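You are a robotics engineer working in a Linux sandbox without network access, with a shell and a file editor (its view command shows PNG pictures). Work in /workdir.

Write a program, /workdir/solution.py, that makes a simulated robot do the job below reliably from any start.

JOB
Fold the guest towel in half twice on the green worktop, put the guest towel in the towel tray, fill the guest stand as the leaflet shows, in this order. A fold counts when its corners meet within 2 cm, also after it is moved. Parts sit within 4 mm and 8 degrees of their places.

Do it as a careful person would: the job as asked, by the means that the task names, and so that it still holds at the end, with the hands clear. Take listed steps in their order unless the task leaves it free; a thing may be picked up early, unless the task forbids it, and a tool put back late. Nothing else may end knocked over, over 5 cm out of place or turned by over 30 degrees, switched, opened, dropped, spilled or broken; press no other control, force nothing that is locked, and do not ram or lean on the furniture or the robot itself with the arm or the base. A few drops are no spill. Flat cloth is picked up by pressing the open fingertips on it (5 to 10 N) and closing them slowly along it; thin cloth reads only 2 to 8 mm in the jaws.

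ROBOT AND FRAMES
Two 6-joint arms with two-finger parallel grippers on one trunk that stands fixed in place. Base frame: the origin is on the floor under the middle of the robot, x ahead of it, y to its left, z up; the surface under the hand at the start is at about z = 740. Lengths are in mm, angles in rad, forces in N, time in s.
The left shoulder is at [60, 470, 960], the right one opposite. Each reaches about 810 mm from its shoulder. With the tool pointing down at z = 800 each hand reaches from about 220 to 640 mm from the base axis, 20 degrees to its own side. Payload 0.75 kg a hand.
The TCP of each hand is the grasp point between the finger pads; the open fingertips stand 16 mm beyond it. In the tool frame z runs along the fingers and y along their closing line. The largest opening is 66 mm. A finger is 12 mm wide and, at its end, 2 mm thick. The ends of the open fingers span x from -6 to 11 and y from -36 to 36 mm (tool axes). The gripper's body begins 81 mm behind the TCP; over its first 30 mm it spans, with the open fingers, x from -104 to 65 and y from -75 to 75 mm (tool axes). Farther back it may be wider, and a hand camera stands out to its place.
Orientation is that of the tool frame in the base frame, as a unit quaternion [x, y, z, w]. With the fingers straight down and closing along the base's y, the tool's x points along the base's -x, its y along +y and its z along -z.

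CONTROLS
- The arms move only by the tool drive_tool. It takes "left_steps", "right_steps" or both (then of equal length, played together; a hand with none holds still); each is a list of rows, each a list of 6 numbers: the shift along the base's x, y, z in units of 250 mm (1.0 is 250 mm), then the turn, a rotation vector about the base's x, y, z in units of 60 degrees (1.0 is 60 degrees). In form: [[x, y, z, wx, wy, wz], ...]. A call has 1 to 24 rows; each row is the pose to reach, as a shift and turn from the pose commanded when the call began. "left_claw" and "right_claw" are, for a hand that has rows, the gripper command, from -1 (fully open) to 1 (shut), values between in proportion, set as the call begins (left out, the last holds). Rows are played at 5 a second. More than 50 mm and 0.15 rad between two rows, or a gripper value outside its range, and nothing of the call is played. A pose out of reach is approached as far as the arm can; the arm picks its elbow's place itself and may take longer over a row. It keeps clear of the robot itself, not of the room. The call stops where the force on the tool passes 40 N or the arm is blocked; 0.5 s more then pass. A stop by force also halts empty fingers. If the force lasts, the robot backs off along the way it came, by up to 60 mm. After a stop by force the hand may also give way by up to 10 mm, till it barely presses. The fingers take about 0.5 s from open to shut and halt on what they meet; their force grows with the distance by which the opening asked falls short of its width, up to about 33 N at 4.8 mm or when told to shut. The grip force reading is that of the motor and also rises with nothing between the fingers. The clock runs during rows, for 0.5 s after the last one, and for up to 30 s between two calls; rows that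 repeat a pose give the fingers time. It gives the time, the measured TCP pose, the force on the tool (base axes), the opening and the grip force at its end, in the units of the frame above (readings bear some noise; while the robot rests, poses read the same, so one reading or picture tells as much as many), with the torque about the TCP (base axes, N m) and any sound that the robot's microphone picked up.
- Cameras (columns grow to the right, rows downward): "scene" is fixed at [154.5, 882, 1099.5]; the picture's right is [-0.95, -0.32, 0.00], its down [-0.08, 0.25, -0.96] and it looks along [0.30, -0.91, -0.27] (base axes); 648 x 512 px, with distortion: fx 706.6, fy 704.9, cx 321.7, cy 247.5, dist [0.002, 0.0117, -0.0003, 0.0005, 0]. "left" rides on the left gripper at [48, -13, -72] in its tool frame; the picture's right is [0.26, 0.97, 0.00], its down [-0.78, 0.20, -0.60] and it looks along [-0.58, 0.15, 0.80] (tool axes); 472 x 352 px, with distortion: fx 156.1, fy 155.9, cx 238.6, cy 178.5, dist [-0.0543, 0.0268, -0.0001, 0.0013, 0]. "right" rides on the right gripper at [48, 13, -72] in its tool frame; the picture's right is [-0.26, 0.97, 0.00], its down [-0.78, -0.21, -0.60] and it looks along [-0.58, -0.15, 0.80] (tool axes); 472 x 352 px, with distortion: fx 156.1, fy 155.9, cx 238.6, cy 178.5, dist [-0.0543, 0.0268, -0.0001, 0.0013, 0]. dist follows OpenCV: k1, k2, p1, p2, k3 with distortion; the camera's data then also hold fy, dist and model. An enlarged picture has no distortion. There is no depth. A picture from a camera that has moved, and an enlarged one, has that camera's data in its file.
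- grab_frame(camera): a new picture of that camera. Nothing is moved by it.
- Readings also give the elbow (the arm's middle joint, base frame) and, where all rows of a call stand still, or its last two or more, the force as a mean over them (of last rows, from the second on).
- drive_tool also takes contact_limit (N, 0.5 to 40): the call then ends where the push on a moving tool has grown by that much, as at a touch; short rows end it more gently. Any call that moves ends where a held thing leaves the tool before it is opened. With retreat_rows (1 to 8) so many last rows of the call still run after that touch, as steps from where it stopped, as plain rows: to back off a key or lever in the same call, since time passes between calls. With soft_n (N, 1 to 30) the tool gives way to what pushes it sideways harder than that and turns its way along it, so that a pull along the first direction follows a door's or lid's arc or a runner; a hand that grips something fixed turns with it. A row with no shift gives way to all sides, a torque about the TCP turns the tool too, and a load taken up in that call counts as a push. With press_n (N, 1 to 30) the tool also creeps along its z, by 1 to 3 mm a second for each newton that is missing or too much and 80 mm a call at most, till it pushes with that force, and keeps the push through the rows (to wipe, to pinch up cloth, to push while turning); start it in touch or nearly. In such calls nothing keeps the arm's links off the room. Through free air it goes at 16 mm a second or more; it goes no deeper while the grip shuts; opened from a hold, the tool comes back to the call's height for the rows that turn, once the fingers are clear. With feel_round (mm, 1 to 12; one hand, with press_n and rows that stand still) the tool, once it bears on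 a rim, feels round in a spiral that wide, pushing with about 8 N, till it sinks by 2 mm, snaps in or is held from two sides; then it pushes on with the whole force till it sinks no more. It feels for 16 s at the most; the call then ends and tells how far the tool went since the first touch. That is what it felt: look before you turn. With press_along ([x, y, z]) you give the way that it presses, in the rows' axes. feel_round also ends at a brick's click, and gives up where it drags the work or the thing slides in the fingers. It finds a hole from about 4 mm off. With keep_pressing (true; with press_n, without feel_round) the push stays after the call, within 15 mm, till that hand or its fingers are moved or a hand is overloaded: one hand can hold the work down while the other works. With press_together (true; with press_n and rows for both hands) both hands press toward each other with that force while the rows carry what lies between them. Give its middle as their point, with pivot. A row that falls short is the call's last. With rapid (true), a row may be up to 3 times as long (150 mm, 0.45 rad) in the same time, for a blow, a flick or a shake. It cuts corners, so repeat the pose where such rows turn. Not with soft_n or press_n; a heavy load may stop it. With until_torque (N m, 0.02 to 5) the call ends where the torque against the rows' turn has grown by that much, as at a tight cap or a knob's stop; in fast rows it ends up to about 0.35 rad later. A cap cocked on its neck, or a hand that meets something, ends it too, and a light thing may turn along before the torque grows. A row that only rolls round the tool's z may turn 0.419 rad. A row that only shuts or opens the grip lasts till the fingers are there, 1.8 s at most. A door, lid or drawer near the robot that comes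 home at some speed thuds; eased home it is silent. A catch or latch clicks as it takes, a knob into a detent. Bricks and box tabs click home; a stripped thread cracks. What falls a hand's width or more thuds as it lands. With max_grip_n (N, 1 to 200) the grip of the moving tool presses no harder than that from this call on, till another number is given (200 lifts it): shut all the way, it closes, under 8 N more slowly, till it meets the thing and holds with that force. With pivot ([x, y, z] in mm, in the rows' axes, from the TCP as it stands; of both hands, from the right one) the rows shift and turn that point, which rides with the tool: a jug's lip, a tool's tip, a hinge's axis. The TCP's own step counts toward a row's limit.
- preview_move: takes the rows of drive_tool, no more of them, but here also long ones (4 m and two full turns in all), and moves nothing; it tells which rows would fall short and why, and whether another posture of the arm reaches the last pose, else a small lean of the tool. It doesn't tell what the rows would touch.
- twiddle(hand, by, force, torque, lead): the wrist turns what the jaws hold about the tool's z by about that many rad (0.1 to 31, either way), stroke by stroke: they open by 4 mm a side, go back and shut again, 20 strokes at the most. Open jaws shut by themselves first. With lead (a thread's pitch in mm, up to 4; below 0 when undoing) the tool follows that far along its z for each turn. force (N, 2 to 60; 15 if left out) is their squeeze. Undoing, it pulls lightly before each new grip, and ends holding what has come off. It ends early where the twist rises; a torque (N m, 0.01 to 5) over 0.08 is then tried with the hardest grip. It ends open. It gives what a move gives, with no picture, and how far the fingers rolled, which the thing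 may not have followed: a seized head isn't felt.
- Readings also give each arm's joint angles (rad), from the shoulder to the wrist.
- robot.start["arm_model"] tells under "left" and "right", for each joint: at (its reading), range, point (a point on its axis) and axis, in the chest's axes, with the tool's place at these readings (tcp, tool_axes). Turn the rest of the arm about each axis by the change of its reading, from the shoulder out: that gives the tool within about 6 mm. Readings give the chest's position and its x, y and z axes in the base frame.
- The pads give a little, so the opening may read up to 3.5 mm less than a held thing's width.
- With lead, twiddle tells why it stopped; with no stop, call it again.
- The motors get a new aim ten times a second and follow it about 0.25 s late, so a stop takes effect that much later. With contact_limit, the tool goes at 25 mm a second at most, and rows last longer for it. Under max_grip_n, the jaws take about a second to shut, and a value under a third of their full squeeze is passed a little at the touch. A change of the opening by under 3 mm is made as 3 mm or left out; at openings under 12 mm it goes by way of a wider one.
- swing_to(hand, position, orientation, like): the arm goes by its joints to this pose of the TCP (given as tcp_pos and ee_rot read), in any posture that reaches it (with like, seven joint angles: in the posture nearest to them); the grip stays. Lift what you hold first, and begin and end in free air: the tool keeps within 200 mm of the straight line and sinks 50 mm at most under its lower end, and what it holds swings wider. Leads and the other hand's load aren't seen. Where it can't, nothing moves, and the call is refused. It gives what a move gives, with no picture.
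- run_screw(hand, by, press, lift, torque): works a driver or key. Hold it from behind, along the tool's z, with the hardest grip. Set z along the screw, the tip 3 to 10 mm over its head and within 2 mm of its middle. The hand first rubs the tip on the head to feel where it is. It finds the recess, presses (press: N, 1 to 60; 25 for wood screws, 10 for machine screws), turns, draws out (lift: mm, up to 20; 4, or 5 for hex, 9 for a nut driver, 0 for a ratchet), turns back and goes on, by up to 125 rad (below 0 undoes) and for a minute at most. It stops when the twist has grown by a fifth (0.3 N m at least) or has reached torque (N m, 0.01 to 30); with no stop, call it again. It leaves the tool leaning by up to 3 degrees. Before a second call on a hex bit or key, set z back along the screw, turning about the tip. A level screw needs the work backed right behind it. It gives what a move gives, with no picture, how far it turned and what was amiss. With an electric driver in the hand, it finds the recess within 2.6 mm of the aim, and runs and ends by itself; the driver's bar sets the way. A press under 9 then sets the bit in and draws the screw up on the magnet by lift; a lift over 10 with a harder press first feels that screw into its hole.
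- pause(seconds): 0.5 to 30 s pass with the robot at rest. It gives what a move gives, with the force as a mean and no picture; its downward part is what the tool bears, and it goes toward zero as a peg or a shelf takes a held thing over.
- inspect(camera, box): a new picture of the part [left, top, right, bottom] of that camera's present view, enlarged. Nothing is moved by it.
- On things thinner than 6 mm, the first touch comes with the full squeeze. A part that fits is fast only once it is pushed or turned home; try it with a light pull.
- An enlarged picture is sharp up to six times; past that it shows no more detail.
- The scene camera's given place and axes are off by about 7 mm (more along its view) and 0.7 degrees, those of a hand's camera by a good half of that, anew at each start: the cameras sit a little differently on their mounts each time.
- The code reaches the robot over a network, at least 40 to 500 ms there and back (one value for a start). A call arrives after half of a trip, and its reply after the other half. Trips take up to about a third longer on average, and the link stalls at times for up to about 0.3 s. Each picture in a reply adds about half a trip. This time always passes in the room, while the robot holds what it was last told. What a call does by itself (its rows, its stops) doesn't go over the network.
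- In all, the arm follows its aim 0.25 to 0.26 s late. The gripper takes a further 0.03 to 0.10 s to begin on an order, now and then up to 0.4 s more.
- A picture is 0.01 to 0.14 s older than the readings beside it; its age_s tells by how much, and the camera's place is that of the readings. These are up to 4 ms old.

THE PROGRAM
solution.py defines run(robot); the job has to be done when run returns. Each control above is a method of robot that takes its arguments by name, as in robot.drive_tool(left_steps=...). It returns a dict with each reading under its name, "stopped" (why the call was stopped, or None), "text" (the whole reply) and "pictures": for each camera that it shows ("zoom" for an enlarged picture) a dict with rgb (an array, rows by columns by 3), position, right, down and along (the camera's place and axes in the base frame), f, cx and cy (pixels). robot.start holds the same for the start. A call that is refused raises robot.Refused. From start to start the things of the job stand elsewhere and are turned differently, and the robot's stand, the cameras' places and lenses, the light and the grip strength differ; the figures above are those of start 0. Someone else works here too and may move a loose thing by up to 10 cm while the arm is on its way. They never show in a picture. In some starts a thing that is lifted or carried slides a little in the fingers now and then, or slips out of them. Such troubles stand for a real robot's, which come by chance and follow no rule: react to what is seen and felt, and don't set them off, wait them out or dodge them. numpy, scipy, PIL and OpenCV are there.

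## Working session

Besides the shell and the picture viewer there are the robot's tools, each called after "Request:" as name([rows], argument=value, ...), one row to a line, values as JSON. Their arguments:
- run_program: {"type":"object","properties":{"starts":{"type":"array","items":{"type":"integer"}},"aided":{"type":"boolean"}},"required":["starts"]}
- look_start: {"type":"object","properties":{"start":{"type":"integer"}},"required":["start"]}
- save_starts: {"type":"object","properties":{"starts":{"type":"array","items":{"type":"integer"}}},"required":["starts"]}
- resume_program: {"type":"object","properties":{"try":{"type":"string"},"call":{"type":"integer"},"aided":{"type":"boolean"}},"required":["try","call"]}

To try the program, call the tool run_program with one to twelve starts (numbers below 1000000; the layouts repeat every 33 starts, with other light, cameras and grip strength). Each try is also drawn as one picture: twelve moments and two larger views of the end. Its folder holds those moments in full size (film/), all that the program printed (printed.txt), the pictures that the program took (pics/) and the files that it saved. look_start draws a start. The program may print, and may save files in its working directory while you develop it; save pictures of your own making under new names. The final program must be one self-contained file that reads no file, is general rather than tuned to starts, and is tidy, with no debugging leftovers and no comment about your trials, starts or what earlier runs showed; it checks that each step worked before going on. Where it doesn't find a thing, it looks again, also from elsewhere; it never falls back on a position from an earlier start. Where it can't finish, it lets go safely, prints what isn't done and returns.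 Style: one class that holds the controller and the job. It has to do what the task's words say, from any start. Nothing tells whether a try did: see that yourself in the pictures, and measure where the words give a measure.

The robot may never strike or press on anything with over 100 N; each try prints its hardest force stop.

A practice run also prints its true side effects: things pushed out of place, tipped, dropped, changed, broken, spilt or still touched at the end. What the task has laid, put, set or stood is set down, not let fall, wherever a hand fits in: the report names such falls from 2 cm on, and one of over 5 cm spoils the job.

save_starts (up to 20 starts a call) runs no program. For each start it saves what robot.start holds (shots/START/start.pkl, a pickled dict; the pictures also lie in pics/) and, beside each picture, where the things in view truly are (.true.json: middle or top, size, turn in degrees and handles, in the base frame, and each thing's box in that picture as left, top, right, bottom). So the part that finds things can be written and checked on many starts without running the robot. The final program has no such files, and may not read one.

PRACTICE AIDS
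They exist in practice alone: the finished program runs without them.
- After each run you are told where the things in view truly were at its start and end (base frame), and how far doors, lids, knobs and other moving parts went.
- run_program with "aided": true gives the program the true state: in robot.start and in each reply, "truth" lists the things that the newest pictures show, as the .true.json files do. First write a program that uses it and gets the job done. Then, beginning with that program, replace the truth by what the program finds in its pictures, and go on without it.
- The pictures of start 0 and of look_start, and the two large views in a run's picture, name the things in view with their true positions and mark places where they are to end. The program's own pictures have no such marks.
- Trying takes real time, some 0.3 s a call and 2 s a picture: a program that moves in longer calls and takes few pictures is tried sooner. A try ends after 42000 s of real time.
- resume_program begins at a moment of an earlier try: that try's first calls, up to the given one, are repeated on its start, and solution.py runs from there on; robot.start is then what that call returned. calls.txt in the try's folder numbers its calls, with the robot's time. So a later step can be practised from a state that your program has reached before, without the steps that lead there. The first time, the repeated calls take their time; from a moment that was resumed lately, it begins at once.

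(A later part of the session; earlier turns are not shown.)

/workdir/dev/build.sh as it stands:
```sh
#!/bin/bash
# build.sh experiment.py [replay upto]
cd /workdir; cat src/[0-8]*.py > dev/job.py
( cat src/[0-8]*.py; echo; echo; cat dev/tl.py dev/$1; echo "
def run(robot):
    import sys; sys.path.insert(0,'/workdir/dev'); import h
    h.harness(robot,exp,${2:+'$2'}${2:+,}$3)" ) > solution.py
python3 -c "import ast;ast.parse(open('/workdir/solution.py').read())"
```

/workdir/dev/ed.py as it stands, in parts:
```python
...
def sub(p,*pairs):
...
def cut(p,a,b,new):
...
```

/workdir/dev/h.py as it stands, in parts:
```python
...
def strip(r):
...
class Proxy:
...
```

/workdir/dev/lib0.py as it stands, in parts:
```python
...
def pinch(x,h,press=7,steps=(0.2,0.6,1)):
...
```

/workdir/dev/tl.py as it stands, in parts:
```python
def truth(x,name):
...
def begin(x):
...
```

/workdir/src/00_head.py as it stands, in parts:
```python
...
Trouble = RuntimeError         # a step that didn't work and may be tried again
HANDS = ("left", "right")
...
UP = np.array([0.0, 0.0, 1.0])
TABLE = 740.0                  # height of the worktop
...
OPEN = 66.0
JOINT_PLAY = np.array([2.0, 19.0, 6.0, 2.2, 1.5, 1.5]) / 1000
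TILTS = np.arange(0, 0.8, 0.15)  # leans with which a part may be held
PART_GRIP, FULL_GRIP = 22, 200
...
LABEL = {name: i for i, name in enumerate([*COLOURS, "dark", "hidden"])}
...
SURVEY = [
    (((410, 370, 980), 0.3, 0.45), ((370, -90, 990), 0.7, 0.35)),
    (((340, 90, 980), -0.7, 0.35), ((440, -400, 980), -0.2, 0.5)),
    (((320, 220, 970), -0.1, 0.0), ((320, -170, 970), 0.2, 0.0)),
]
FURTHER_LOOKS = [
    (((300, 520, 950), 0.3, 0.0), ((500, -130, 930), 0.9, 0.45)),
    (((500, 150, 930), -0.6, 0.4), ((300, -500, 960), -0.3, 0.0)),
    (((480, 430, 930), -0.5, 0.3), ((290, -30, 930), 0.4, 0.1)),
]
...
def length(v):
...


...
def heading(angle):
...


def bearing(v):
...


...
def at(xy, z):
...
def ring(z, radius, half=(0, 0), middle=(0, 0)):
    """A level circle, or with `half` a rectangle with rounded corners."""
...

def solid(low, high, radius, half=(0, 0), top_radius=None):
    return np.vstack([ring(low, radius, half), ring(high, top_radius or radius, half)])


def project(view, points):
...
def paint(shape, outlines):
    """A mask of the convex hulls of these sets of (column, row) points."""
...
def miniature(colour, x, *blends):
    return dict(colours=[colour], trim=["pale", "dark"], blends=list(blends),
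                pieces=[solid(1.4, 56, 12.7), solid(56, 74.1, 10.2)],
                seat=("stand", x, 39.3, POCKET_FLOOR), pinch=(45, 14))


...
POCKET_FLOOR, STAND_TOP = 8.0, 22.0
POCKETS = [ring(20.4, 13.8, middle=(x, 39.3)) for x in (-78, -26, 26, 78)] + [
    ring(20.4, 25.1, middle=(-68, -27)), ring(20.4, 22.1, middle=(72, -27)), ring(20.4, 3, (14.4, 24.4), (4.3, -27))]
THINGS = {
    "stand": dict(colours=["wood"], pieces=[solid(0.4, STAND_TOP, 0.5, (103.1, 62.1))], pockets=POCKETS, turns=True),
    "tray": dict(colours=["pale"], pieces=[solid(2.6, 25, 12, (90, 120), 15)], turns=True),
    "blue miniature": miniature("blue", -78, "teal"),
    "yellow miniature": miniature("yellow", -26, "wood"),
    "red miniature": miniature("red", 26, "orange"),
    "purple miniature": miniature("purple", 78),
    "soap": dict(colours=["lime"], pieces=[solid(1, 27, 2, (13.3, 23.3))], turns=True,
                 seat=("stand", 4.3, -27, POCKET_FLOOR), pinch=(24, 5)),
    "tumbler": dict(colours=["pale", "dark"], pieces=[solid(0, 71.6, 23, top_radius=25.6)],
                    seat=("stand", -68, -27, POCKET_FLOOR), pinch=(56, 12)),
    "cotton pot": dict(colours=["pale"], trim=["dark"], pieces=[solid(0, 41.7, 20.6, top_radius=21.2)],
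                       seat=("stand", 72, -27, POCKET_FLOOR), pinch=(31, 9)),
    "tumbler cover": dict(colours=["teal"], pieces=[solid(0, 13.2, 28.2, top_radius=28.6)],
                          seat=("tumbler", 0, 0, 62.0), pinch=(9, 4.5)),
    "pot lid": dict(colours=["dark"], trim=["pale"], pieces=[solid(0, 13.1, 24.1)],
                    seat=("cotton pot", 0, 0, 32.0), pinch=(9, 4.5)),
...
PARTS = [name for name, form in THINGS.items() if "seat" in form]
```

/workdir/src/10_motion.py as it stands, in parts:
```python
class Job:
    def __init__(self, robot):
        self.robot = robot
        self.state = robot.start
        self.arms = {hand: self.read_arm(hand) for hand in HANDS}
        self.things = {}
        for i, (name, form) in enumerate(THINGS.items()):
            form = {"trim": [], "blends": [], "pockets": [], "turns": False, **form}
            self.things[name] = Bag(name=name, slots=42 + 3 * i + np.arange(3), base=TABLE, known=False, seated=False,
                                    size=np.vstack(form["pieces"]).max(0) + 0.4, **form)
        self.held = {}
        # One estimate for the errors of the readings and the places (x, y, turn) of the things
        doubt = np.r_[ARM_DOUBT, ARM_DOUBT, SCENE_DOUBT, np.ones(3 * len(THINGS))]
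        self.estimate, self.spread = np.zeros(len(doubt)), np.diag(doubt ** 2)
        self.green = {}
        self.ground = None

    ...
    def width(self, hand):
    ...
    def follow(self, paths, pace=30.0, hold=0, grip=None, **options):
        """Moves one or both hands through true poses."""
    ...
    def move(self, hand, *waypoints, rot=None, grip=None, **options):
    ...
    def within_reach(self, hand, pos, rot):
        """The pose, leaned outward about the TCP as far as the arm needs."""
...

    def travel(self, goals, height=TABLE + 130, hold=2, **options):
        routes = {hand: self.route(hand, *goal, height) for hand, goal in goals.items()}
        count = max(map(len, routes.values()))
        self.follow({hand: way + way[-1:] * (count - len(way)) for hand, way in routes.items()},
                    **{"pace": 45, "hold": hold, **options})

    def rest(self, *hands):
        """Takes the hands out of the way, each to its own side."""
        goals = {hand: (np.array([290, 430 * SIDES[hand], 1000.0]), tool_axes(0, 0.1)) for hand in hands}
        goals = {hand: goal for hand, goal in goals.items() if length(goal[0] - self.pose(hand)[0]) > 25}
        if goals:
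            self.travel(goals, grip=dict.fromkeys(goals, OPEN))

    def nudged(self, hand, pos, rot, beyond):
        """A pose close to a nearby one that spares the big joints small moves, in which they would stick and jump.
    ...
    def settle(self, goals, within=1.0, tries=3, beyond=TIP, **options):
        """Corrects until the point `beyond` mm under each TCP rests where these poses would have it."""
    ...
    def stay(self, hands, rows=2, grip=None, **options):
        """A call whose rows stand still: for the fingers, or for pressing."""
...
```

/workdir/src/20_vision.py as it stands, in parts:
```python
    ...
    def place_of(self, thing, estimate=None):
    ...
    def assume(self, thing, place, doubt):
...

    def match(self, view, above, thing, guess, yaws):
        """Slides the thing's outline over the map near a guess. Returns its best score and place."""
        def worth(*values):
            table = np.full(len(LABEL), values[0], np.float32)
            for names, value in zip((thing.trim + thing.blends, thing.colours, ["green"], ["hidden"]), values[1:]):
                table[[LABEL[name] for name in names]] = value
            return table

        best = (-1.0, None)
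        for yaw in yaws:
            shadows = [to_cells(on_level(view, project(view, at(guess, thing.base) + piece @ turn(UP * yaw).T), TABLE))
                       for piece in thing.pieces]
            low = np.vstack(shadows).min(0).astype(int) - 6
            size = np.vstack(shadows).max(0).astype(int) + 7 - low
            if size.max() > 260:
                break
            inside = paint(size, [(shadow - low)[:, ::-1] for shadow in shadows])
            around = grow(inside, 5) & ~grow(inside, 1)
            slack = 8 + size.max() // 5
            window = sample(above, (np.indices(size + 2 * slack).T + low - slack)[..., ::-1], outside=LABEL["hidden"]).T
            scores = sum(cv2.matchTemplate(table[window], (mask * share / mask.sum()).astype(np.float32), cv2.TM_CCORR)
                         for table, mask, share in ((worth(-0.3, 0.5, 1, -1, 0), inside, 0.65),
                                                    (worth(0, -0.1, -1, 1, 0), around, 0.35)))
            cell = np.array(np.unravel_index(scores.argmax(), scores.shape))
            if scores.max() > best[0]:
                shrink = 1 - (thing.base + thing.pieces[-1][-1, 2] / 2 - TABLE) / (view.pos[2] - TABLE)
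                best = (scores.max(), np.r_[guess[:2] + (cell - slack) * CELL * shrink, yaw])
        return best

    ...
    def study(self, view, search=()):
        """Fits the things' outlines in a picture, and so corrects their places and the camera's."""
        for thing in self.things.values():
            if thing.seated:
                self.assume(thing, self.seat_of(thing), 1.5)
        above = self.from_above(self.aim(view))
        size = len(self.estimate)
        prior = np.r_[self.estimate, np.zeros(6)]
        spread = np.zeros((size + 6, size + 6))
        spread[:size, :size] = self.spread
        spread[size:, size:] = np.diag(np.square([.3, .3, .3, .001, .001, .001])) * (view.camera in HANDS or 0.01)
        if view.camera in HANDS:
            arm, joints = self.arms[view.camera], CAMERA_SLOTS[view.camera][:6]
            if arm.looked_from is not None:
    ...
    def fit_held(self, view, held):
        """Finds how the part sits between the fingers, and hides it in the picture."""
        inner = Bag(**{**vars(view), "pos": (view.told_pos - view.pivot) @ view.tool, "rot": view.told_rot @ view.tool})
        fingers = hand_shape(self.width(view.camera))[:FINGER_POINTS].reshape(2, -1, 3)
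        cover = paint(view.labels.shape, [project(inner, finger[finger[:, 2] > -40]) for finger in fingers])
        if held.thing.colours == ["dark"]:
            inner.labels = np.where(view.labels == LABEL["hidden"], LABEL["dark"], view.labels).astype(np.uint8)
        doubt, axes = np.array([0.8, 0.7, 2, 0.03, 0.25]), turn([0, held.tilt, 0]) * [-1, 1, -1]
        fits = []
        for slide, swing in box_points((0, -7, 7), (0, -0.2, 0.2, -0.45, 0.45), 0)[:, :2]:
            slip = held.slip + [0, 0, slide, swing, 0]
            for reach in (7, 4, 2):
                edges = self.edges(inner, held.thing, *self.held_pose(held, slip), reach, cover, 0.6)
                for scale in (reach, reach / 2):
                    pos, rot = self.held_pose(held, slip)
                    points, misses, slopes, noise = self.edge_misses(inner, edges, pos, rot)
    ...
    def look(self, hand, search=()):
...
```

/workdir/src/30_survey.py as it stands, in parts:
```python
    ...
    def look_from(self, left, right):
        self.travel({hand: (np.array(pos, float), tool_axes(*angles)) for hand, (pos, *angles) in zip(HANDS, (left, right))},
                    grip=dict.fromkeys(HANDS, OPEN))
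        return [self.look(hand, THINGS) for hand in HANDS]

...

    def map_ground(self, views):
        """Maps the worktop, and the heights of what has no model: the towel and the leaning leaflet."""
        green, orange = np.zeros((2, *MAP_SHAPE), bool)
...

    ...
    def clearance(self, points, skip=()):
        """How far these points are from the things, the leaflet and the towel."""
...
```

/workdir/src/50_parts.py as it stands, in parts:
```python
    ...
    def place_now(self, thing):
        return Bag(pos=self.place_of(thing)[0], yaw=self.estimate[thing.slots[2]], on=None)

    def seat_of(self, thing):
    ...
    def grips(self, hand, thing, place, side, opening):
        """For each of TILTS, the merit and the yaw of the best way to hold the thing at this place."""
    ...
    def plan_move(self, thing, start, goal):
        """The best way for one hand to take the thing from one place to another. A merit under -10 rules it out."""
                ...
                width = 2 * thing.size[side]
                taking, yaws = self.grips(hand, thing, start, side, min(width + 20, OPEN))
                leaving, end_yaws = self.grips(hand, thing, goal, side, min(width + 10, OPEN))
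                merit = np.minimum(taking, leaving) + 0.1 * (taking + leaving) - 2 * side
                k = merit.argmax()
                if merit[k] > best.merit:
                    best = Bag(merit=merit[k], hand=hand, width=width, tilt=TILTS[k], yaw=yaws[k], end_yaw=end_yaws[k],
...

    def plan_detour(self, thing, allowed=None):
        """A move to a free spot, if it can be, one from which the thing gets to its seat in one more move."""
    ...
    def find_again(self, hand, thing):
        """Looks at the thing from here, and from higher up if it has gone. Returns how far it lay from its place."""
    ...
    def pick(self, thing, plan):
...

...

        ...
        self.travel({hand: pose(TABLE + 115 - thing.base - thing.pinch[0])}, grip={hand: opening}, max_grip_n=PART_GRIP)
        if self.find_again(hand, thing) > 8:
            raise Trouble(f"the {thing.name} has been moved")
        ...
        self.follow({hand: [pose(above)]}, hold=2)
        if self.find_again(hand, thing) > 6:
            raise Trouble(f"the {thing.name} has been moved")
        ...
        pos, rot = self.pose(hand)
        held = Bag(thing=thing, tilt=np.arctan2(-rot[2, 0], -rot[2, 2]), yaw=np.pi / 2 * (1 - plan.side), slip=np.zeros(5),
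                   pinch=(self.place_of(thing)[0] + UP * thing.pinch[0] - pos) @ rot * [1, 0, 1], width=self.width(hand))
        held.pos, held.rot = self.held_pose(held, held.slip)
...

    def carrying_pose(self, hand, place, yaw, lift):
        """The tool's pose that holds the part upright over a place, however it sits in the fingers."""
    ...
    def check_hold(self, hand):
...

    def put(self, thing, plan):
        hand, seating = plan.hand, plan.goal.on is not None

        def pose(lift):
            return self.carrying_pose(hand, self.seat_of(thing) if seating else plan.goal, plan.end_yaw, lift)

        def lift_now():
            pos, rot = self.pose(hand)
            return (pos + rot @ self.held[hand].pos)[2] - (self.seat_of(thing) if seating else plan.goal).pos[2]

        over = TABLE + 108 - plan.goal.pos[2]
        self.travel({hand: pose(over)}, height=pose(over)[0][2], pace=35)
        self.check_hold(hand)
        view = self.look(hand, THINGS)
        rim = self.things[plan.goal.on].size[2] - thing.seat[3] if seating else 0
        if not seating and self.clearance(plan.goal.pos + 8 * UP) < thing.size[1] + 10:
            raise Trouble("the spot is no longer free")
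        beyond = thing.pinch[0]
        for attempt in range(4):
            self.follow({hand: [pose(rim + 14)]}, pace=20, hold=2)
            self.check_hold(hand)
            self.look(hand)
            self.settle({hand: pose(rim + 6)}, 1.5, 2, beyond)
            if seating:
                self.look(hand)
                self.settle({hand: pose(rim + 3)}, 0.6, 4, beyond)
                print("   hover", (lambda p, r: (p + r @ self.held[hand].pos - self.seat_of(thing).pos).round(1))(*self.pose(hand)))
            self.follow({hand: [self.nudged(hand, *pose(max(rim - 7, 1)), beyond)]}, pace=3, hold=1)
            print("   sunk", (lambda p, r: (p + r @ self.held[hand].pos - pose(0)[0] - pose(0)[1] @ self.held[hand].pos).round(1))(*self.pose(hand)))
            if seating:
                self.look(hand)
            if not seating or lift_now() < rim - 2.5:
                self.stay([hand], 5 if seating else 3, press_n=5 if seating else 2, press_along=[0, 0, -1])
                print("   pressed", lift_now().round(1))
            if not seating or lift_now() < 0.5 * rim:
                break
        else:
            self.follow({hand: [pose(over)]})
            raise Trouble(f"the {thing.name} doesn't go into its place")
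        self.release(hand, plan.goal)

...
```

```bash
cd /workdir/dev; python3 - <<'E'
from ed import *
sub('00_head.py',
('''def solid(low, high, radius, half=(0, 0), top_radius=None):
    return np.vstack([ring(low, radius, half), ring(high, top_radius or radius, half)])
''','''def solid(low, high, radius, half=(0, 0), top_radius=None, rounding=0.0):
    """Points whose hull is an upright cylinder, cone or box, its lower and upper edges rounded."""
    steps = np.unique(np.array([(0.08, 0.62), (0.62, 0.08)]) * rounding, axis=0)
    return np.vstack([ring(low + rise, radius - inset, half) for rise, inset in steps]
                     + [ring(high - drop, (top_radius or radius) - inset, half) for drop, inset in steps[::-1]])
'''),
('[solid(1.4, 56, 12.7), solid(56, 74.1, 10.2)]','[solid(0, 58, 13, rounding=2.6), solid(55, 75, 10.1, rounding=1.4)]'),
('[solid(1, 27, 2, (13.3, 23.3))]','[solid(0, 28, 4.6, (11.4, 21.4), rounding=4.6)]'),
('solid(0, 71.6, 23, top_radius=25.6)','solid(0, 71.6, 23.1, top_radius=25.3)'),
('solid(0, 41.7, 20.6, top_radius=21.2)','solid(0.2, 41.7, 20.9, top_radius=21.3)'),
('solid(0, 13.2, 28.2, top_radius=28.6)','solid(0.3, 13.7, 28.1, top_radius=28.3)'),
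('solid(0, 13.1, 24.1)','solid(0, 13.7, 23.8)'),
('TILTS = np.arange(0, 0.8, 0.15) ','TILTS = np.arange(0, 0.8, 0.11) '),
('''dict(colours=["wood"], pieces=[solid(0.4, STAND_TOP, 0.5, (103.1, 62.1))], pockets=POCKETS, turns=True),''',
 '''dict(colours=["wood"], pieces=[solid(0.4, STAND_TOP, 0.5, (103.1, 62.1))], pockets=POCKETS, turns=True,
                  load=["blue", "yellow", "red", "purple", "lime", "pale", "teal", "dark"]),'''),
('''dict(colours=["pale"], pieces=[solid(2.6, 25, 12, (90, 120), 15)], turns=True),''','''dict(colours=["pale"], pieces=[solid(2.6, 25, 12, (90, 120), 15)], turns=True, load=["orange"]),'''))
sub('10_motion.py',
('{"trim": [], "blends": [], ','{"trim": [], "blends": [], "load": [], '),
('''    def travel(self, goals, height=TABLE + 130, hold=2, **options):
''','''    def travel(self, goals, height=TABLE + 130, hold=2, **options):
        height = max([height] + [TABLE + 105 + held.thing.pinch[0] for held in self.held.values()])
'''),
('self.travel(goals, grip=dict.fromkeys(goals, OPEN))','self.travel(goals, grip={hand: OPEN for hand in goals if hand not in self.held})'))
sub('20_vision.py',
('zip((thing.trim + thing.blends, ','zip((thing.trim + thing.blends + thing.load, '),
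('np.array([0.8, 0.7, 2, 0.03, 0.25])','np.array([0.8, 0.5, 2, 0.015, 0.25])'),
('''        for thing in self.things.values():
            if thing.seated:
                self.assume(thing, self.seat_of(thing), 1.5)
        above''','''        self.reseat()
        above'''),
('''    def match(self''','''    def reseat(self):
        """Takes the parts in the stand to be where the stand has them."""
        for thing in self.things.values():
            if thing.seated:
                self.assume(thing, self.seat_of(thing), 1.5)

    def shows(self, view, thing):
        """Whether the picture has the thing's colours where it is thought to be."""
        pos, rot = self.place_of(thing)
        labels = view.labels[paint(view.labels.shape, [project(view, pos + piece @ rot.T) for piece in thing.pieces])]
        own = np.isin(labels, [LABEL[name] for name in thing.colours + thing.blends])
        return own.sum() >= 0.25 * (labels != LABEL["hidden"]).sum()

    def match(self'''))
sub('30_survey.py',
('grip=dict.fromkeys(HANDS, OPEN))\n        return [self.look','grip={hand: OPEN for hand in HANDS if hand not in self.held})\n        return [self.look'),
('''    def map_ground(self''','''    def search(self, thing):
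        for stations in SURVEY[::-1] + FURTHER_LOOKS:
            if not thing.known:
                self.look_from(*stations)
        if not thing.known:
            raise Trouble(f"the {thing.name} isn't to be seen")

    def map_ground(self'''))
sub('50_parts.py',
('''                taking, yaws = self.grips(hand, thing, start, side, min(width + 20, OPEN))
''','''                taking, yaws = self.grips(hand, thing, start, side, min(width + 20, OPEN))
                if start.on in HANDS:
                    hold = self.held[start.on].plan
                    taking = np.where((TILTS == hold.tilt) & (hand == hold.hand and side == hold.side), 12, -np.inf)
'''),
('''        return Bag(pos=self.place_of(thing)[0], yaw=self.estimate[thing.slots[2]], on=None)
''','''        support = next(iter(self.held), thing.seat[0] if thing.base > TABLE else None)
        return Bag(pos=self.place_of(thing)[0], yaw=self.estimate[thing.slots[2]], on=support)
'''),
('''        if self.find_again(hand, thing) > 8:''','''        if plan.start.on is None and self.find_again(hand, thing) > 8:'''),
('''        if self.find_again(hand, thing) > 6:''','''        if plan.start.on is None and self.find_again(hand, thing) > 6:'''),
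('held = Bag(thing=thing, tilt','held = Bag(thing=thing, plan=plan, tilt'))
cut('50_parts.py','    def put(self',None,'''    def put(self, thing, plan):
        hand, seating, beyond = plan.hand, plan.goal.on is not None, thing.pinch[0]

        def place():
            return self.seat_of(thing) if seating else plan.goal

        def pose(lift, aside=0.0):
            pos, rot = self.carrying_pose(hand, place(), plan.end_yaw, lift)
            return pos + aside, rot

        def lift_now():
            pos, rot = self.pose(hand)
            return (pos + rot @ self.held[hand].pos - place().pos)[2]

        self.travel({hand: pose(TABLE + 108 - plan.goal.pos[2])}, pace=35)
        self.check_hold(hand)
        if seating and self.find_again(hand, self.things["stand"]) > 12:
            raise Trouble("the stand has been moved")
        if not seating:
            self.look(hand, THINGS)
            if self.clearance(plan.goal.pos + 8 * UP) < thing.size[1] + 10:
                raise Trouble("the spot is no longer free")
        rim = self.things[plan.goal.on].size[2] - thing.seat[3] if seating else 0
        for attempt in range(7):
            aside = heading(plan.end_yaw + 2.4 * attempt) * (0, 1.2, 1.6, 1.6, 2.2, 2.2, 2.2)[attempt]
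            self.follow({hand: [pose(rim + 14)]}, pace=20, hold=2)
            self.check_hold(hand)
            self.look(hand)
            self.settle({hand: pose(rim + 6, aside)}, 1.5, 2, beyond)
            if seating:
                self.look(hand)
                self.settle({hand: pose(rim + 3, aside)}, 0.6, 4, beyond)
            self.follow({hand: [self.nudged(hand, *pose(max(rim - 7, 1), aside), beyond)]}, pace=3, hold=1)
            if not seating or lift_now() < rim - 3:
                self.stay([hand], 5 if seating else 3, press_n=5 if seating else 2, press_along=[0, 0, -1])
            print("   sunk", lift_now().round(1))  # DEBUG
            if not seating or lift_now() < 0.37 * rim:
                return self.release(hand, place())
        self.held[hand].jams = True
        raise Trouble(f"the {thing.name} doesn't go into its place")

    def release(self, hand, place):
        """Lets go, and looks whether the part sits where it should."""
        held = self.held.pop(hand)
        thing, (pos, rot) = held.thing, self.pose(hand)
        self.assume(thing, Bag(pos=at(pos + rot @ held.pos, place.pos[2]), yaw=bearing(rot @ held.rot[:, 0])), 2.0)
        thing.seated = place.on is not None
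        self.stay([hand], 3, grip=min(held.width + 12, OPEN))
        self.move(hand, pos + UP * 10, at(pos, TABLE + 125), rot=rot, pace=20, hold=2)
        view = self.look(hand)
        if thing.seated and not self.sits(view, thing):
            self.follow({hand: [self.within_reach(hand, at(pos + 25 * rot[:, 0], TABLE + 160), rot)]}, hold=2)
            view = self.look(hand)
            if not self.sits(view, thing):
                self.unseat(view, thing)
                raise Trouble(f"the {thing.name} doesn't sit in its place")

    def sits(self, view, thing):
        print("   put", thing.name in view.seen, (self.place_of(thing)[0] - self.seat_of(thing).pos).round(1))  # DEBUG
        return thing.name in view.seen and length(self.place_of(thing)[0] - self.seat_of(thing).pos) < 3

    def unseat(self, view, thing):
        """Notes that the part sits crooked on its place, or has gone from it."""
        seat = self.seat_of(thing)
        self.assume(thing, Bag(pos=seat.pos + 4 * UP, yaw=seat.yaw), 1.0)
        thing.seated = False
        if not self.shows(view, thing):
            thing.known, thing.base = False, TABLE

    def back_off(self):
        """Takes the hands up after a mishap, with the part if it is still held."""
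        for hand in HANDS:
            if hand in self.held and abs(self.width(hand) - self.held[hand].width) > 8:
                self.held.pop(hand).thing.base = TABLE
            pos, rot = self.pose(hand)
            if hand not in self.held and self.width(hand) < OPEN - 4:
                self.stay([hand], 3, grip=min(self.width(hand) + 12, OPEN))
            if pos[2] < TABLE + 120:
                self.follow({hand: [self.within_reach(hand, at(pos, TABLE + 140), rot)]}, pace=20)
        self.reseat()

    def bring(self, thing, done, choose):
        """Moves a part by the plans that `choose` gives until `done`, starting afresh after each mishap."""
        for _ in range(9):
            self.search(self.things["stand"])
            if not self.held:
                self.search(thing)
                if done():
                    return
            plan = choose()
            if plan.merit < -10:
                raise Trouble(f"there is no way to move the {thing.name}")
            print("PLAN", self.state["clock"], thing.name, plan.hand, round(plan.merit, 1), plan.tilt.round(2), plan.goal.on)  # DEBUG
            try:
                if not self.held:
                    self.pick(thing, plan)
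                self.put(thing, plan)
                thing.moves += 1
            except Trouble as trouble:
                print("Trying again:", trouble)
                self.back_off()
        raise Trouble(f"the {thing.name} doesn't get to its place")

    def seat_part(self, thing):
        def choose():
            plan = self.plan_move(thing, self.place_now(thing), self.seat_of(thing))
            if any(held.jams for held in self.held.values()):
                return self.plan_detour(thing)
            if plan.merit < (-10 if thing.moves or self.held else 0):
                detour = self.plan_detour(thing)
                return detour if detour.worth > plan.merit - 3 else plan
            return plan

        thing.moves = 0
        self.bring(thing, lambda: thing.seated, choose)
''')
sub('50_parts.py',('slip=np.zeros(5),\n','slip=np.zeros(5), jams=False,\n'))
sub('10_motion.py',('known=False, seated=False,\n','known=False, seated=False, moves=0,\n'))
E
cat > p1.py <<'E'
def exp(x):
    j=begin(x); print(x.tag(),[n for n,t in j.things.items() if not t.known])
    watch(j)
    for n in PARTS:
        try: j.seat_part(j.things[n])
        except Trouble as e:
            print(x.tag(),'TROUBLE',e)
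            if j.held: return
    j.rest(*HANDS)
E
cat >> tl.py <<'E'
def watch(j):
    x=j.robot; rl=j.release; fh=j.fit_held
    def release(h,p):
        n=j.held[h].thing.name
        try: rl(h,p)
        finally: T=truth(x,n); print('   true',len(x.log),T.get('foot_top_z',[0])[0],T.get('tilt',0))
    def fit(v,h):
        fh(v,h); print('   held',(h.debug[0]*[1,1,1,57,1]).round(1),h.debug[1],'%.2f %.2f'%h.debug[2:4],j.width(v.camera))
    j.release=release; j.fit_held=fit
E
cat > ps.py <<'E'
import sys,glob,re
for f in sorted(glob.glob(f'/workdir/runs/{int(sys.argv[1]):03d}_start{sys.argv[2] if len(sys.argv)>2 else "*"}/out.txt')):
    print('==',f.split('/')[-2]); line=''
    for l in open(f):
        l=re.sub(r' +',' ',l.strip()).replace('[ ','[').replace(' ]',']').replace('. ',' ').replace('.]',']')
        if l.startswith('PLAN'):
            w=l.split(); print(line,end=' | '); line=f"t{float(w[1]):.0f} "+re.sub(r' miniature|eft|ight| stand| cotton pot$| tumbler$','',' '.join(w[2:]))
        elif l.startswith('held'):
            v=[float(a) for a in re.findall(r'-?[\d.]+',l)]
            if (max(map(abs,v[:2]))>2 or abs(v[2])>4 or abs(v[3])>4 or v[7]<.35) and line.count('H[')<2: line+=f' H{v[:4]}{v[7]}'.replace(', ',',')
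        elif l.startswith('true'):
            w=l.split()
            if float(w[2]) not in(0,740,748,780,810) or float(w[3]): line+=' BAD '+l
        elif l.startswith('put True') and max(abs(float(a)) for a in re.findall(r'-?[\d.]+',l))<1.8: pass
        elif l.startswith('sunk'): line+=' s%.0f'%float(l.split()[1])
        else: line+=' '+l[:140]
    print(line)
E
./build.sh p1.py; cat > q.py <<'E'
import ov,h,numpy as np,time
S=ov.load('/workdir/solution.py'); x=h.Proxy(None,'28_10'); j=S.begin(x)
for n in S.PARTS:
    t=j.things[n]; t0=time.time(); p=j.plan_move(t,j.place_now(t),j.seat_of(t)); print(n,p.merit,j.grips('left',t,j.seat_of(t),0,2*t.size[0]+10)[0],time.time()-t0); t.seated=True; j.reseat()
E
python3 q.py
```

```text
blue miniature 12.955598333779593 [ -inf  -inf  -inf  -inf 11.3  10.75 10.2   9.53] 0.03238797187805176
yellow miniature 7.03375175499194 [-inf -inf -inf -inf -inf 3.91 4.8  5.53] 0.015996932983398438
red miniature 5.0833515709571175 [-inf -inf -inf -inf -inf -inf 3.44 4.57] 0.028675556182861328
purple miniature 0.4017003924528745 [ -inf  -inf  -inf  -inf  -inf  -inf  -inf -0.43] 0.02677178382873535
soap -inf [  -inf   -inf   -inf   6.46 -24.52 -32.62 -35.47 -39.05] 0.0017306804656982422
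tumbler 14.001224833982917 [ -inf  -inf 11.39 11.65 11.11 10.55  9.99  8.86] 0.04039883613586426
cotton pot 11.973467177259396 [-inf -inf -inf -inf 9.91 9.13 8.69 8.14] 0.0298612117767334
tumbler cover 12.758107720547596 [ -inf  -inf 11.55 11.8  11.25 10.7  10.15  9.04] 0.02570343017578125
pot lid 12.75429881819516 [ -inf  -inf  -inf  -inf 10.61 10.02  9.39  8.53] 0.025819778442382812
```

Request:
run_program(starts=[34,39,42,44,49,53,55,60], aided=true)

```text
start 34: the program ran to its end; ended at 333 s after 265 calls; force stops 0; side effects: none; picture: runs/030_start34/film.png
truly, at the start (base frame, mm): guest towel middle [458.0, -266.0, 763.0], its own corners [[376.0, -271.0, 743.0], [463.0, -329.0, 743.0], [599.0, -313.0, 743.0], [380.0, -273.0, 797.0]], 24% lying open; towel tray top [534.0, -540.0, 744.0], turned -91.0 degrees; cotton pot middle [291.0, 298.0, 761.0], turned -70.0 degrees; guest tumbler middle [308.0, -33.0, 776.0], turned -122.0 degrees; wrapped guest soap middle [560.0, -25.0, 754.0], turned -31.0 degrees; blue miniature middle [360.0, 141.0, 777.0], turned -57.0 degrees; yellow miniature middle [426.0, 76.0, 777.0], turned -1.0 degrees; red miniature middle [284.0, 108.0, 777.0], turned 172.0 degrees; purple miniature middle [480.0, 13.0, 777.0], turned 89.0 degrees; pot lid middle [418.0, 236.0, 747.0], turned -158.0 degrees; tumbler cover middle [405.0, -82.0, 747.0], turned -1.0 degrees; guest stand middle [541.0, 148.0, 751.0], turned -90.0 degrees; towel tray middle [534.0, -540.0, 752.0], turned -91.0 degrees
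truly, at the end (base frame, mm): guest towel middle [458.0, -266.0, 763.0], its own corners [[376.0, -271.0, 743.0], [463.0, -329.0, 743.0], [599.0, -313.0, 743.0], [380.0, -273.0, 797.0]], 24% lying open; green worktop top [602.0, -197.0, 740.0], turned -90.0 degrees; towel tray top [534.0, -540.0, 744.0], turned -91.0 degrees; cotton pot middle [515.0, 75.0, 769.0], turned -40.0 degrees; guest tumbler middle [516.0, 216.0, 784.0], turned -87.0 degrees; wrapped guest soap middle [516.0, 143.0, 762.0], turned -90.0 degrees; blue miniature middle [581.0, 226.0, 785.0], turned -23.0 degrees; yellow miniature middle [581.0, 175.0, 785.0], turned 85.0 degrees; red miniature middle [582.0, 122.0, 785.0], turned -152.0 degrees; purple miniature middle [581.0, 70.0, 785.0], turned 166.0 degrees; pot lid middle [515.0, 75.0, 787.0], turned -154.0 degrees; tumbler cover middle [516.0, 216.0, 817.0], turned 27.0 degrees; towel tray middle [534.0, -540.0, 752.0], turned -91.0 degrees

start 39: the program ran to its end; ended at 445 s after 318 calls; force stops 0; side effects: none; picture: runs/030_start39/film.png
truly, at the start (base frame, mm): guest towel middle [386.0, -187.0, 763.0], its own corners [[305.0, -191.0, 743.0], [393.0, -250.0, 743.0], [506.0, -259.0, 743.0], [315.0, -165.0, 785.0]], 24% lying open; green worktop top [534.0, -122.0, 740.0], turned -95.0 degrees; towel tray top [383.0, -409.0, 744.0], turned -82.0 degrees; cotton pot middle [502.0, 39.0, 761.0], turned -68.0 degrees; guest tumbler middle [389.0, 308.0, 776.0], turned -85.0 degrees; wrapped guest soap middle [476.0, -42.0, 754.0], turned 59.0 degrees; blue miniature middle [307.0, 241.0, 777.0], turned -141.0 degrees; yellow miniature middle [428.0, 447.0, 777.0], turned -37.0 degrees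; red miniature middle [589.0, 52.0, 777.0], turned 141.0 degrees; purple miniature middle [383.0, 382.0, 777.0], turned -175.0 degrees; pot lid middle [350.0, 21.0, 747.0], turned -163.0 degrees; tumbler cover middle [297.0, 144.0, 747.0], turned 98.0 degrees; guest stand middle [506.0, 227.0, 751.0], turned -95.0 degrees; towel tray middle [383.0, -409.0, 752.0], turned -82.0 degrees
truly, at the end (base frame, mm): guest towel middle [386.0, -187.0, 763.0], its own corners [[305.0, -191.0, 743.0], [393.0, -250.0, 743.0], [506.0, -259.0, 743.0], [315.0, -165.0, 785.0]], 24% lying open; green worktop top [534.0, -122.0, 740.0], turned -95.0 degrees; towel tray top [383.0, -409.0, 744.0], turned -82.0 degrees; cotton pot middle [473.0, 157.0, 769.0], turned -95.0 degrees; guest tumbler middle [486.0, 296.0, 784.0], turned -81.0 degrees; wrapped guest soap middle [480.0, 226.0, 762.0], turned 85.0 degrees; blue miniature middle [553.0, 299.0, 785.0], turned -133.0 degrees; yellow miniature middle [549.0, 249.0, 785.0], turned 57.0 degrees; red miniature middle [543.0, 196.0, 785.0], turned -148.0 degrees; purple miniature middle [538.0, 144.0, 785.0], turned -80.0 degrees; pot lid middle [473.0, 157.0, 787.0], turned -143.0 degrees; tumbler cover middle [486.0, 296.0, 817.0], turned 131.0 degrees; towel tray middle [383.0, -409.0, 752.0], turned -82.0 degrees; guest stand middle [506.0, 226.0, 751.0], turned -96.0 degrees

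start 42: the program ran to its end; ended at 327 s after 246 calls; force stops 0; side effects: none; picture: runs/030_start42/film.png
truly, at the start (base frame, mm): guest towel middle [425.0, -11.0, 763.0], its own corners [[348.0, -53.0, 743.0], [455.0, -65.0, 743.0], [570.0, 9.0, 743.0], [355.0, -37.0, 795.0]], 23% lying open; green worktop top [599.0, 62.0, 740.0], turned -85.0 degrees; towel tray top [599.0, -330.0, 744.0], turned -94.0 degrees; cotton pot middle [483.0, 235.0, 761.0], turned -11.0 degrees; guest tumbler middle [287.0, 378.0, 776.0], turned 170.0 degrees; wrapped guest soap middle [588.0, 115.0, 754.0], turned -43.0 degrees; blue miniature middle [361.0, 644.0, 777.0], turned -116.0 degrees; yellow miniature middle [417.0, 362.0, 777.0], turned 41.0 degrees; red miniature middle [298.0, 447.0, 777.0], turned -108.0 degrees; purple miniature middle [384.0, 115.0, 777.0], turned 126.0 degrees; pot lid middle [387.0, 234.0, 747.0], turned 164.0 degrees; tumbler cover middle [290.0, 261.0, 747.0], turned -11.0 degrees; guest stand middle [510.0, 401.0, 751.0], turned -85.0 degrees; leaflet middle [727.0, 257.0, 873.0], turned -84.0 degrees
truly, at the end (base frame, mm): guest towel middle [425.0, -11.0, 763.0], its own corners [[348.0, -53.0, 743.0], [455.0, -65.0, 743.0], [570.0, 9.0, 743.0], [355.0, -37.0, 795.0]], 23% lying open; towel tray top [599.0, -330.0, 744.0], turned -94.0 degrees; cotton pot middle [488.0, 328.0, 769.0], turned -2.0 degrees; guest tumbler middle [478.0, 467.0, 784.0], turned -168.0 degrees; wrapped guest soap middle [484.0, 395.0, 762.0], turned -86.0 degrees; blue miniature middle [543.0, 483.0, 785.0], turned -144.0 degrees; yellow miniature middle [547.0, 431.0, 785.0], turned 110.0 degrees; red miniature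 middle [552.0, 379.0, 785.0], turned 13.0 degrees; purple miniature middle [555.0, 326.0, 785.0], turned -123.0 degrees; pot lid middle [488.0, 328.0, 787.0], turned -179.0 degrees; tumbler cover middle [478.0, 466.0, 817.0], turned 31.0 degrees; guest stand middle [510.0, 402.0, 751.0], turned -86.0 degrees; towel tray middle [599.0, -330.0, 752.0], turned -94.0 degrees

start 44: the program ran to its end; ended at 394 s after 304 calls; force stops 7, the hardest at 41 N; side effects: gs mini3 is still touched; picture: runs/030_start44/film.png
truly, at the start (base frame, mm): guest towel middle [455.0, -232.0, 763.0], its own corners [[379.0, -270.0, 743.0], [483.0, -289.0, 743.0], [603.0, -215.0, 743.0], [380.0, -254.0, 790.0]], 23% lying open; green worktop top [581.0, -128.0, 740.0], turned -86.0 degrees; towel tray top [491.0, -546.0, 744.0], turned -70.0 degrees; cotton pot middle [451.0, 58.0, 761.0], turned -103.0 degrees; guest tumbler middle [285.0, 246.0, 776.0], turned -112.0 degrees; wrapped guest soap middle [535.0, -4.0, 754.0], turned -176.0 degrees; blue miniature middle [374.0, 165.0, 777.0], turned 96.0 degrees; yellow miniature middle [301.0, 129.0, 777.0], turned 120.0 degrees; red miniature middle [329.0, 373.0, 777.0], turned 120.0 degrees; purple miniature middle [585.0, 258.0, 777.0], turned -4.0 degrees; pot lid middle [312.0, -13.0, 747.0], turned 48.0 degrees; tumbler cover middle [436.0, -48.0, 747.0], turned -152.0 degrees; towel tray middle [491.0, -546.0, 752.0], turned -70.0 degrees; guest stand middle [496.0, 212.0, 751.0], turned -86.0 degrees
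truly, at the end (base frame, mm): guest towel middle [455.0, -232.0, 763.0], its own corners [[379.0, -270.0, 743.0], [483.0, -289.0, 743.0], [603.0, -215.0, 743.0], [380.0, -254.0, 790.0]], 23% lying open; green worktop top [581.0, -128.0, 740.0], turned -86.0 degrees; towel tray top [491.0, -546.0, 744.0], turned -70.0 degrees; cotton pot middle [418.0, 88.0, 761.0], turned -106.0 degrees; guest tumbler middle [285.0, 246.0, 776.0], turned -112.0 degrees; wrapped guest soap middle [535.0, -4.0, 754.0], turned -176.0 degrees; blue miniature middle [515.0, 302.0, 785.0], turned 128.0 degrees; yellow miniature middle [516.0, 250.0, 785.0], turned -145.0 degrees; red miniature middle [516.0, 198.0, 785.0], turned -128.0 degrees; purple miniature middle [454.0, 216.0, 898.0], turned -97.0 degrees; pot lid middle [312.0, -13.0, 747.0], turned 48.0 degrees; tumbler cover middle [436.0, -48.0, 747.0], turned -152.0 degrees; guest stand middle [476.0, 224.0, 751.0], turned -89.0 degrees; towel tray middle [491.0, -546.0, 752.0], turned -70.0 degrees; leaflet middle [780.0, 53.0, 873.0], turned -86.0 degrees

start 49: the program ran to its end; ended at 361 s after 280 calls; force stops 0; side effects: none; picture: runs/030_start49/film.png
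truly, at the start (base frame, mm): guest towel middle [438.0, -134.0, 763.0], its own corners [[367.0, -145.0, 743.0], [453.0, -197.0, 743.0], [588.0, -155.0, 743.0], [362.0, -130.0, 798.0]], 24% lying open; green worktop top [596.0, -40.0, 740.0], turned -85.0 degrees; towel tray top [528.0, -316.0, 744.0], turned -61.0 degrees; cotton pot middle [272.0, 243.0, 761.0], turned 170.0 degrees; guest tumbler middle [397.0, 102.0, 776.0], turned -1.0 degrees; wrapped guest soap middle [470.0, 88.0, 754.0], turned 9.0 degrees; blue miniature middle [424.0, 459.0, 777.0], turned -171.0 degrees; yellow miniature middle [419.0, 510.0, 777.0], turned -125.0 degrees; red miniature middle [356.0, 329.0, 777.0], turned 113.0 degrees; purple miniature middle [587.0, 69.0, 777.0], turned -65.0 degrees; pot lid middle [381.0, 173.0, 747.0], turned 91.0 degrees; tumbler cover middle [326.0, -32.0, 747.0], turned 53.0 degrees; guest stand middle [506.0, 299.0, 751.0], turned -85.0 degrees; leaflet middle [747.0, 164.0, 873.0], turned -91.0 degrees
truly, at the end (base frame, mm): guest towel middle [438.0, -134.0, 763.0], its own corners [[367.0, -145.0, 743.0], [453.0, -197.0, 743.0], [588.0, -155.0, 743.0], [362.0, -130.0, 798.0]], 24% lying open; towel tray top [528.0, -316.0, 744.0], turned -61.0 degrees; cotton pot middle [486.0, 225.0, 769.0], turned 142.0 degrees; guest tumbler middle [476.0, 364.0, 784.0], turned 32.0 degrees; wrapped guest soap middle [482.0, 292.0, 762.0], turned -86.0 degrees; blue miniature middle [541.0, 380.0, 785.0], turned 111.0 degrees; yellow miniature middle [545.0, 327.0, 785.0], turned -69.0 degrees; red miniature middle [549.0, 276.0, 785.0], turned -141.0 degrees; purple miniature middle [553.0, 223.0, 785.0], turned 25.0 degrees; pot lid middle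 [485.0, 225.0, 787.0], turned 105.0 degrees; tumbler cover middle [476.0, 363.0, 817.0], turned 101.0 degrees; guest stand middle [507.0, 299.0, 751.0], turned -85.0 degrees; towel tray middle [528.0, -316.0, 752.0], turned -61.0 degrees

start 53: the program ran to its end; ended at 422 s after 294 calls; force stops 0; side effects: none; picture: runs/030_start53/film.png
truly, at the start (base frame, mm): guest towel middle [469.0, -204.0, 764.0], its own corners [[388.0, -224.0, 743.0], [489.0, -262.0, 743.0], [616.0, -225.0, 743.0], [389.0, -213.0, 785.0]], 24% lying open; green worktop top [620.0, -96.0, 740.0], turned -88.0 degrees; towel tray top [458.0, -529.0, 744.0], turned -60.0 degrees; cotton pot middle [438.0, 123.0, 761.0], turned 90.0 degrees; guest tumbler middle [415.0, 489.0, 776.0], turned 128.0 degrees; wrapped guest soap middle [497.0, -18.0, 754.0], turned 111.0 degrees; blue miniature middle [581.0, 95.0, 777.0], turned 58.0 degrees; yellow miniature middle [301.0, 198.0, 777.0], turned 155.0 degrees; red miniature middle [587.0, -28.0, 777.0], turned 24.0 degrees; purple miniature middle [507.0, 394.0, 777.0], turned -176.0 degrees; pot lid middle [313.0, -21.0, 747.0], turned -16.0 degrees; tumbler cover middle [395.0, 7.0, 747.0], turned -88.0 degrees; guest stand middle [546.0, 247.0, 751.0], turned -88.0 degrees; towel tray middle [458.0, -529.0, 752.0], turned -60.0 degrees
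truly, at the end (base frame, mm): guest towel middle [469.0, -204.0, 764.0], its own corners [[388.0, -224.0, 743.0], [489.0, -262.0, 743.0], [616.0, -225.0, 743.0], [389.0, -213.0, 785.0]], 24% lying open; green worktop top [620.0, -96.0, 740.0], turned -88.0 degrees; towel tray top [458.0, -529.0, 744.0], turned -60.0 degrees; cotton pot middle [526.0, 174.0, 769.0], turned 66.0 degrees; guest tumbler middle [521.0, 314.0, 784.0], turned 106.0 degrees; wrapped guest soap middle [523.0, 243.0, 762.0], turned 92.0 degrees; blue miniature middle [586.0, 327.0, 785.0], turned 91.0 degrees; yellow miniature middle [588.0, 274.0, 785.0], turned -96.0 degrees; red miniature middle [590.0, 222.0, 785.0], turned 105.0 degrees; purple miniature middle [592.0, 170.0, 785.0], turned -172.0 degrees; pot lid middle [526.0, 174.0, 787.0], turned 15.0 degrees; tumbler cover middle [521.0, 314.0, 817.0], turned -40.0 degrees; towel tray middle [458.0, -529.0, 752.0], turned -60.0 degrees; guest stand middle [549.0, 247.0, 751.0], turned -88.0 degrees

start 55: the program ran to its end; ended at 372 s after 301 calls; force stops 0; side effects: none; picture: runs/030_start55/film.png
truly, at the start (base frame, mm): guest towel middle [554.0, -132.0, 763.0], its own corners [[465.0, -115.0, 743.0], [542.0, -193.0, 743.0], [678.0, -213.0, 743.0], [486.0, -97.0, 793.0]], 23% lying open; green worktop top [624.0, -76.0, 740.0], turned -92.0 degrees; towel tray top [551.0, -359.0, 744.0], turned -106.0 degrees; cotton pot middle [370.0, 375.0, 761.0], turned -173.0 degrees; guest tumbler middle [583.0, 463.0, 776.0], turned -114.0 degrees; wrapped guest soap middle [379.0, -13.0, 754.0], turned 127.0 degrees; blue miniature middle [562.0, 58.0, 777.0], turned 40.0 degrees; yellow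 miniature middle [436.0, 280.0, 777.0], turned -137.0 degrees; red miniature middle [442.0, 355.0, 777.0], turned 14.0 degrees; purple miniature middle [303.0, 103.0, 777.0], turned 53.0 degrees; pot lid middle [411.0, 156.0, 747.0], turned 170.0 degrees; tumbler cover middle [312.0, 211.0, 747.0], turned -9.0 degrees; guest stand middle [574.0, 271.0, 751.0], turned -92.0 degrees; leaflet middle [752.0, 91.0, 873.0], turned -92.0 degrees
truly, at the end (base frame, mm): guest towel middle [554.0, -132.0, 763.0], its own corners [[465.0, -115.0, 743.0], [542.0, -193.0, 743.0], [678.0, -213.0, 743.0], [486.0, -97.0, 793.0]], 23% lying open; green worktop top [624.0, -76.0, 740.0], turned -92.0 degrees; towel tray top [551.0, -359.0, 744.0], turned -106.0 degrees; cotton pot middle [545.0, 203.0, 769.0], turned 140.0 degrees; guest tumbler middle [551.0, 344.0, 784.0], turned -75.0 degrees; wrapped guest soap middle [548.0, 272.0, 762.0], turned -92.0 degrees; blue miniature middle [618.0, 351.0, 785.0], turned 66.0 degrees; yellow miniature middle [615.0, 299.0, 785.0], turned -71.0 degrees; red miniature middle [613.0, 247.0, 785.0], turned 39.0 degrees; purple miniature middle [611.0, 195.0, 785.0], turned 106.0 degrees; pot lid middle [545.0, 203.0, 787.0], turned -177.0 degrees; tumbler cover middle [551.0, 344.0, 817.0], turned 22.0 degrees; towel tray middle [551.0, -359.0, 752.0], turned -106.0 degrees; guest stand middle [575.0, 275.0, 751.0], turned -92.0 degrees

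start 60: the program ran to its end; ended at 333 s after 273 calls; force stops 0; side effects: gs cover is still touched; picture: runs/030_start60/film.png
truly, at the start (base frame, mm): guest towel middle [418.0, -149.0, 764.0], its own corners [[341.0, -111.0, 743.0], [392.0, -206.0, 743.0], [522.0, -256.0, 743.0], [354.0, -103.0, 791.0]], 23% lying open; green worktop top [578.0, -87.0, 740.0], turned -96.0 degrees; towel tray top [472.0, -442.0, 744.0], turned -108.0 degrees; cotton pot middle [620.0, 466.0, 761.0], turned -72.0 degrees; guest tumbler middle [345.0, 269.0, 776.0], turned -156.0 degrees; wrapped guest soap middle [559.0, 4.0, 754.0], turned -57.0 degrees; blue miniature middle [352.0, 169.0, 777.0], turned -125.0 degrees; yellow miniature middle [459.0, 312.0, 777.0], turned 4.0 degrees; red miniature middle [436.0, 197.0, 777.0], turned -157.0 degrees; purple miniature middle [382.0, 356.0, 777.0], turned -27.0 degrees; pot lid middle [518.0, 115.0, 747.0], turned 161.0 degrees; tumbler cover middle [619.0, 89.0, 747.0], turned 135.0 degrees; guest stand middle [553.0, 262.0, 751.0], turned -96.0 degrees
truly, at the end (base frame, mm): guest towel middle [418.0, -149.0, 764.0], its own corners [[341.0, -111.0, 743.0], [392.0, -206.0, 743.0], [522.0, -256.0, 743.0], [354.0, -103.0, 791.0]], 23% lying open; green worktop top [578.0, -87.0, 740.0], turned -96.0 degrees; towel tray top [472.0, -442.0, 744.0], turned -108.0 degrees; cotton pot middle [521.0, 192.0, 769.0], turned -103.0 degrees; guest tumbler middle [535.0, 331.0, 784.0], turned -137.0 degrees; wrapped guest soap middle [528.0, 260.0, 762.0], turned -96.0 degrees; blue miniature middle [602.0, 336.0, 785.0], turned -127.0 degrees; yellow miniature middle [596.0, 284.0, 785.0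], turned 41.0 degrees; red miniature middle [591.0, 232.0, 785.0], turned -122.0 degrees; purple miniature middle [585.0, 180.0, 785.0], turned 79.0 degrees; pot lid middle [518.0, 115.0, 747.0], turned 161.0 degrees; tumbler cover middle [481.0, 429.0, 926.0], turned 104.0 degrees; guest stand middle [554.0, 261.0, 751.0], turned -96.0 degrees
```

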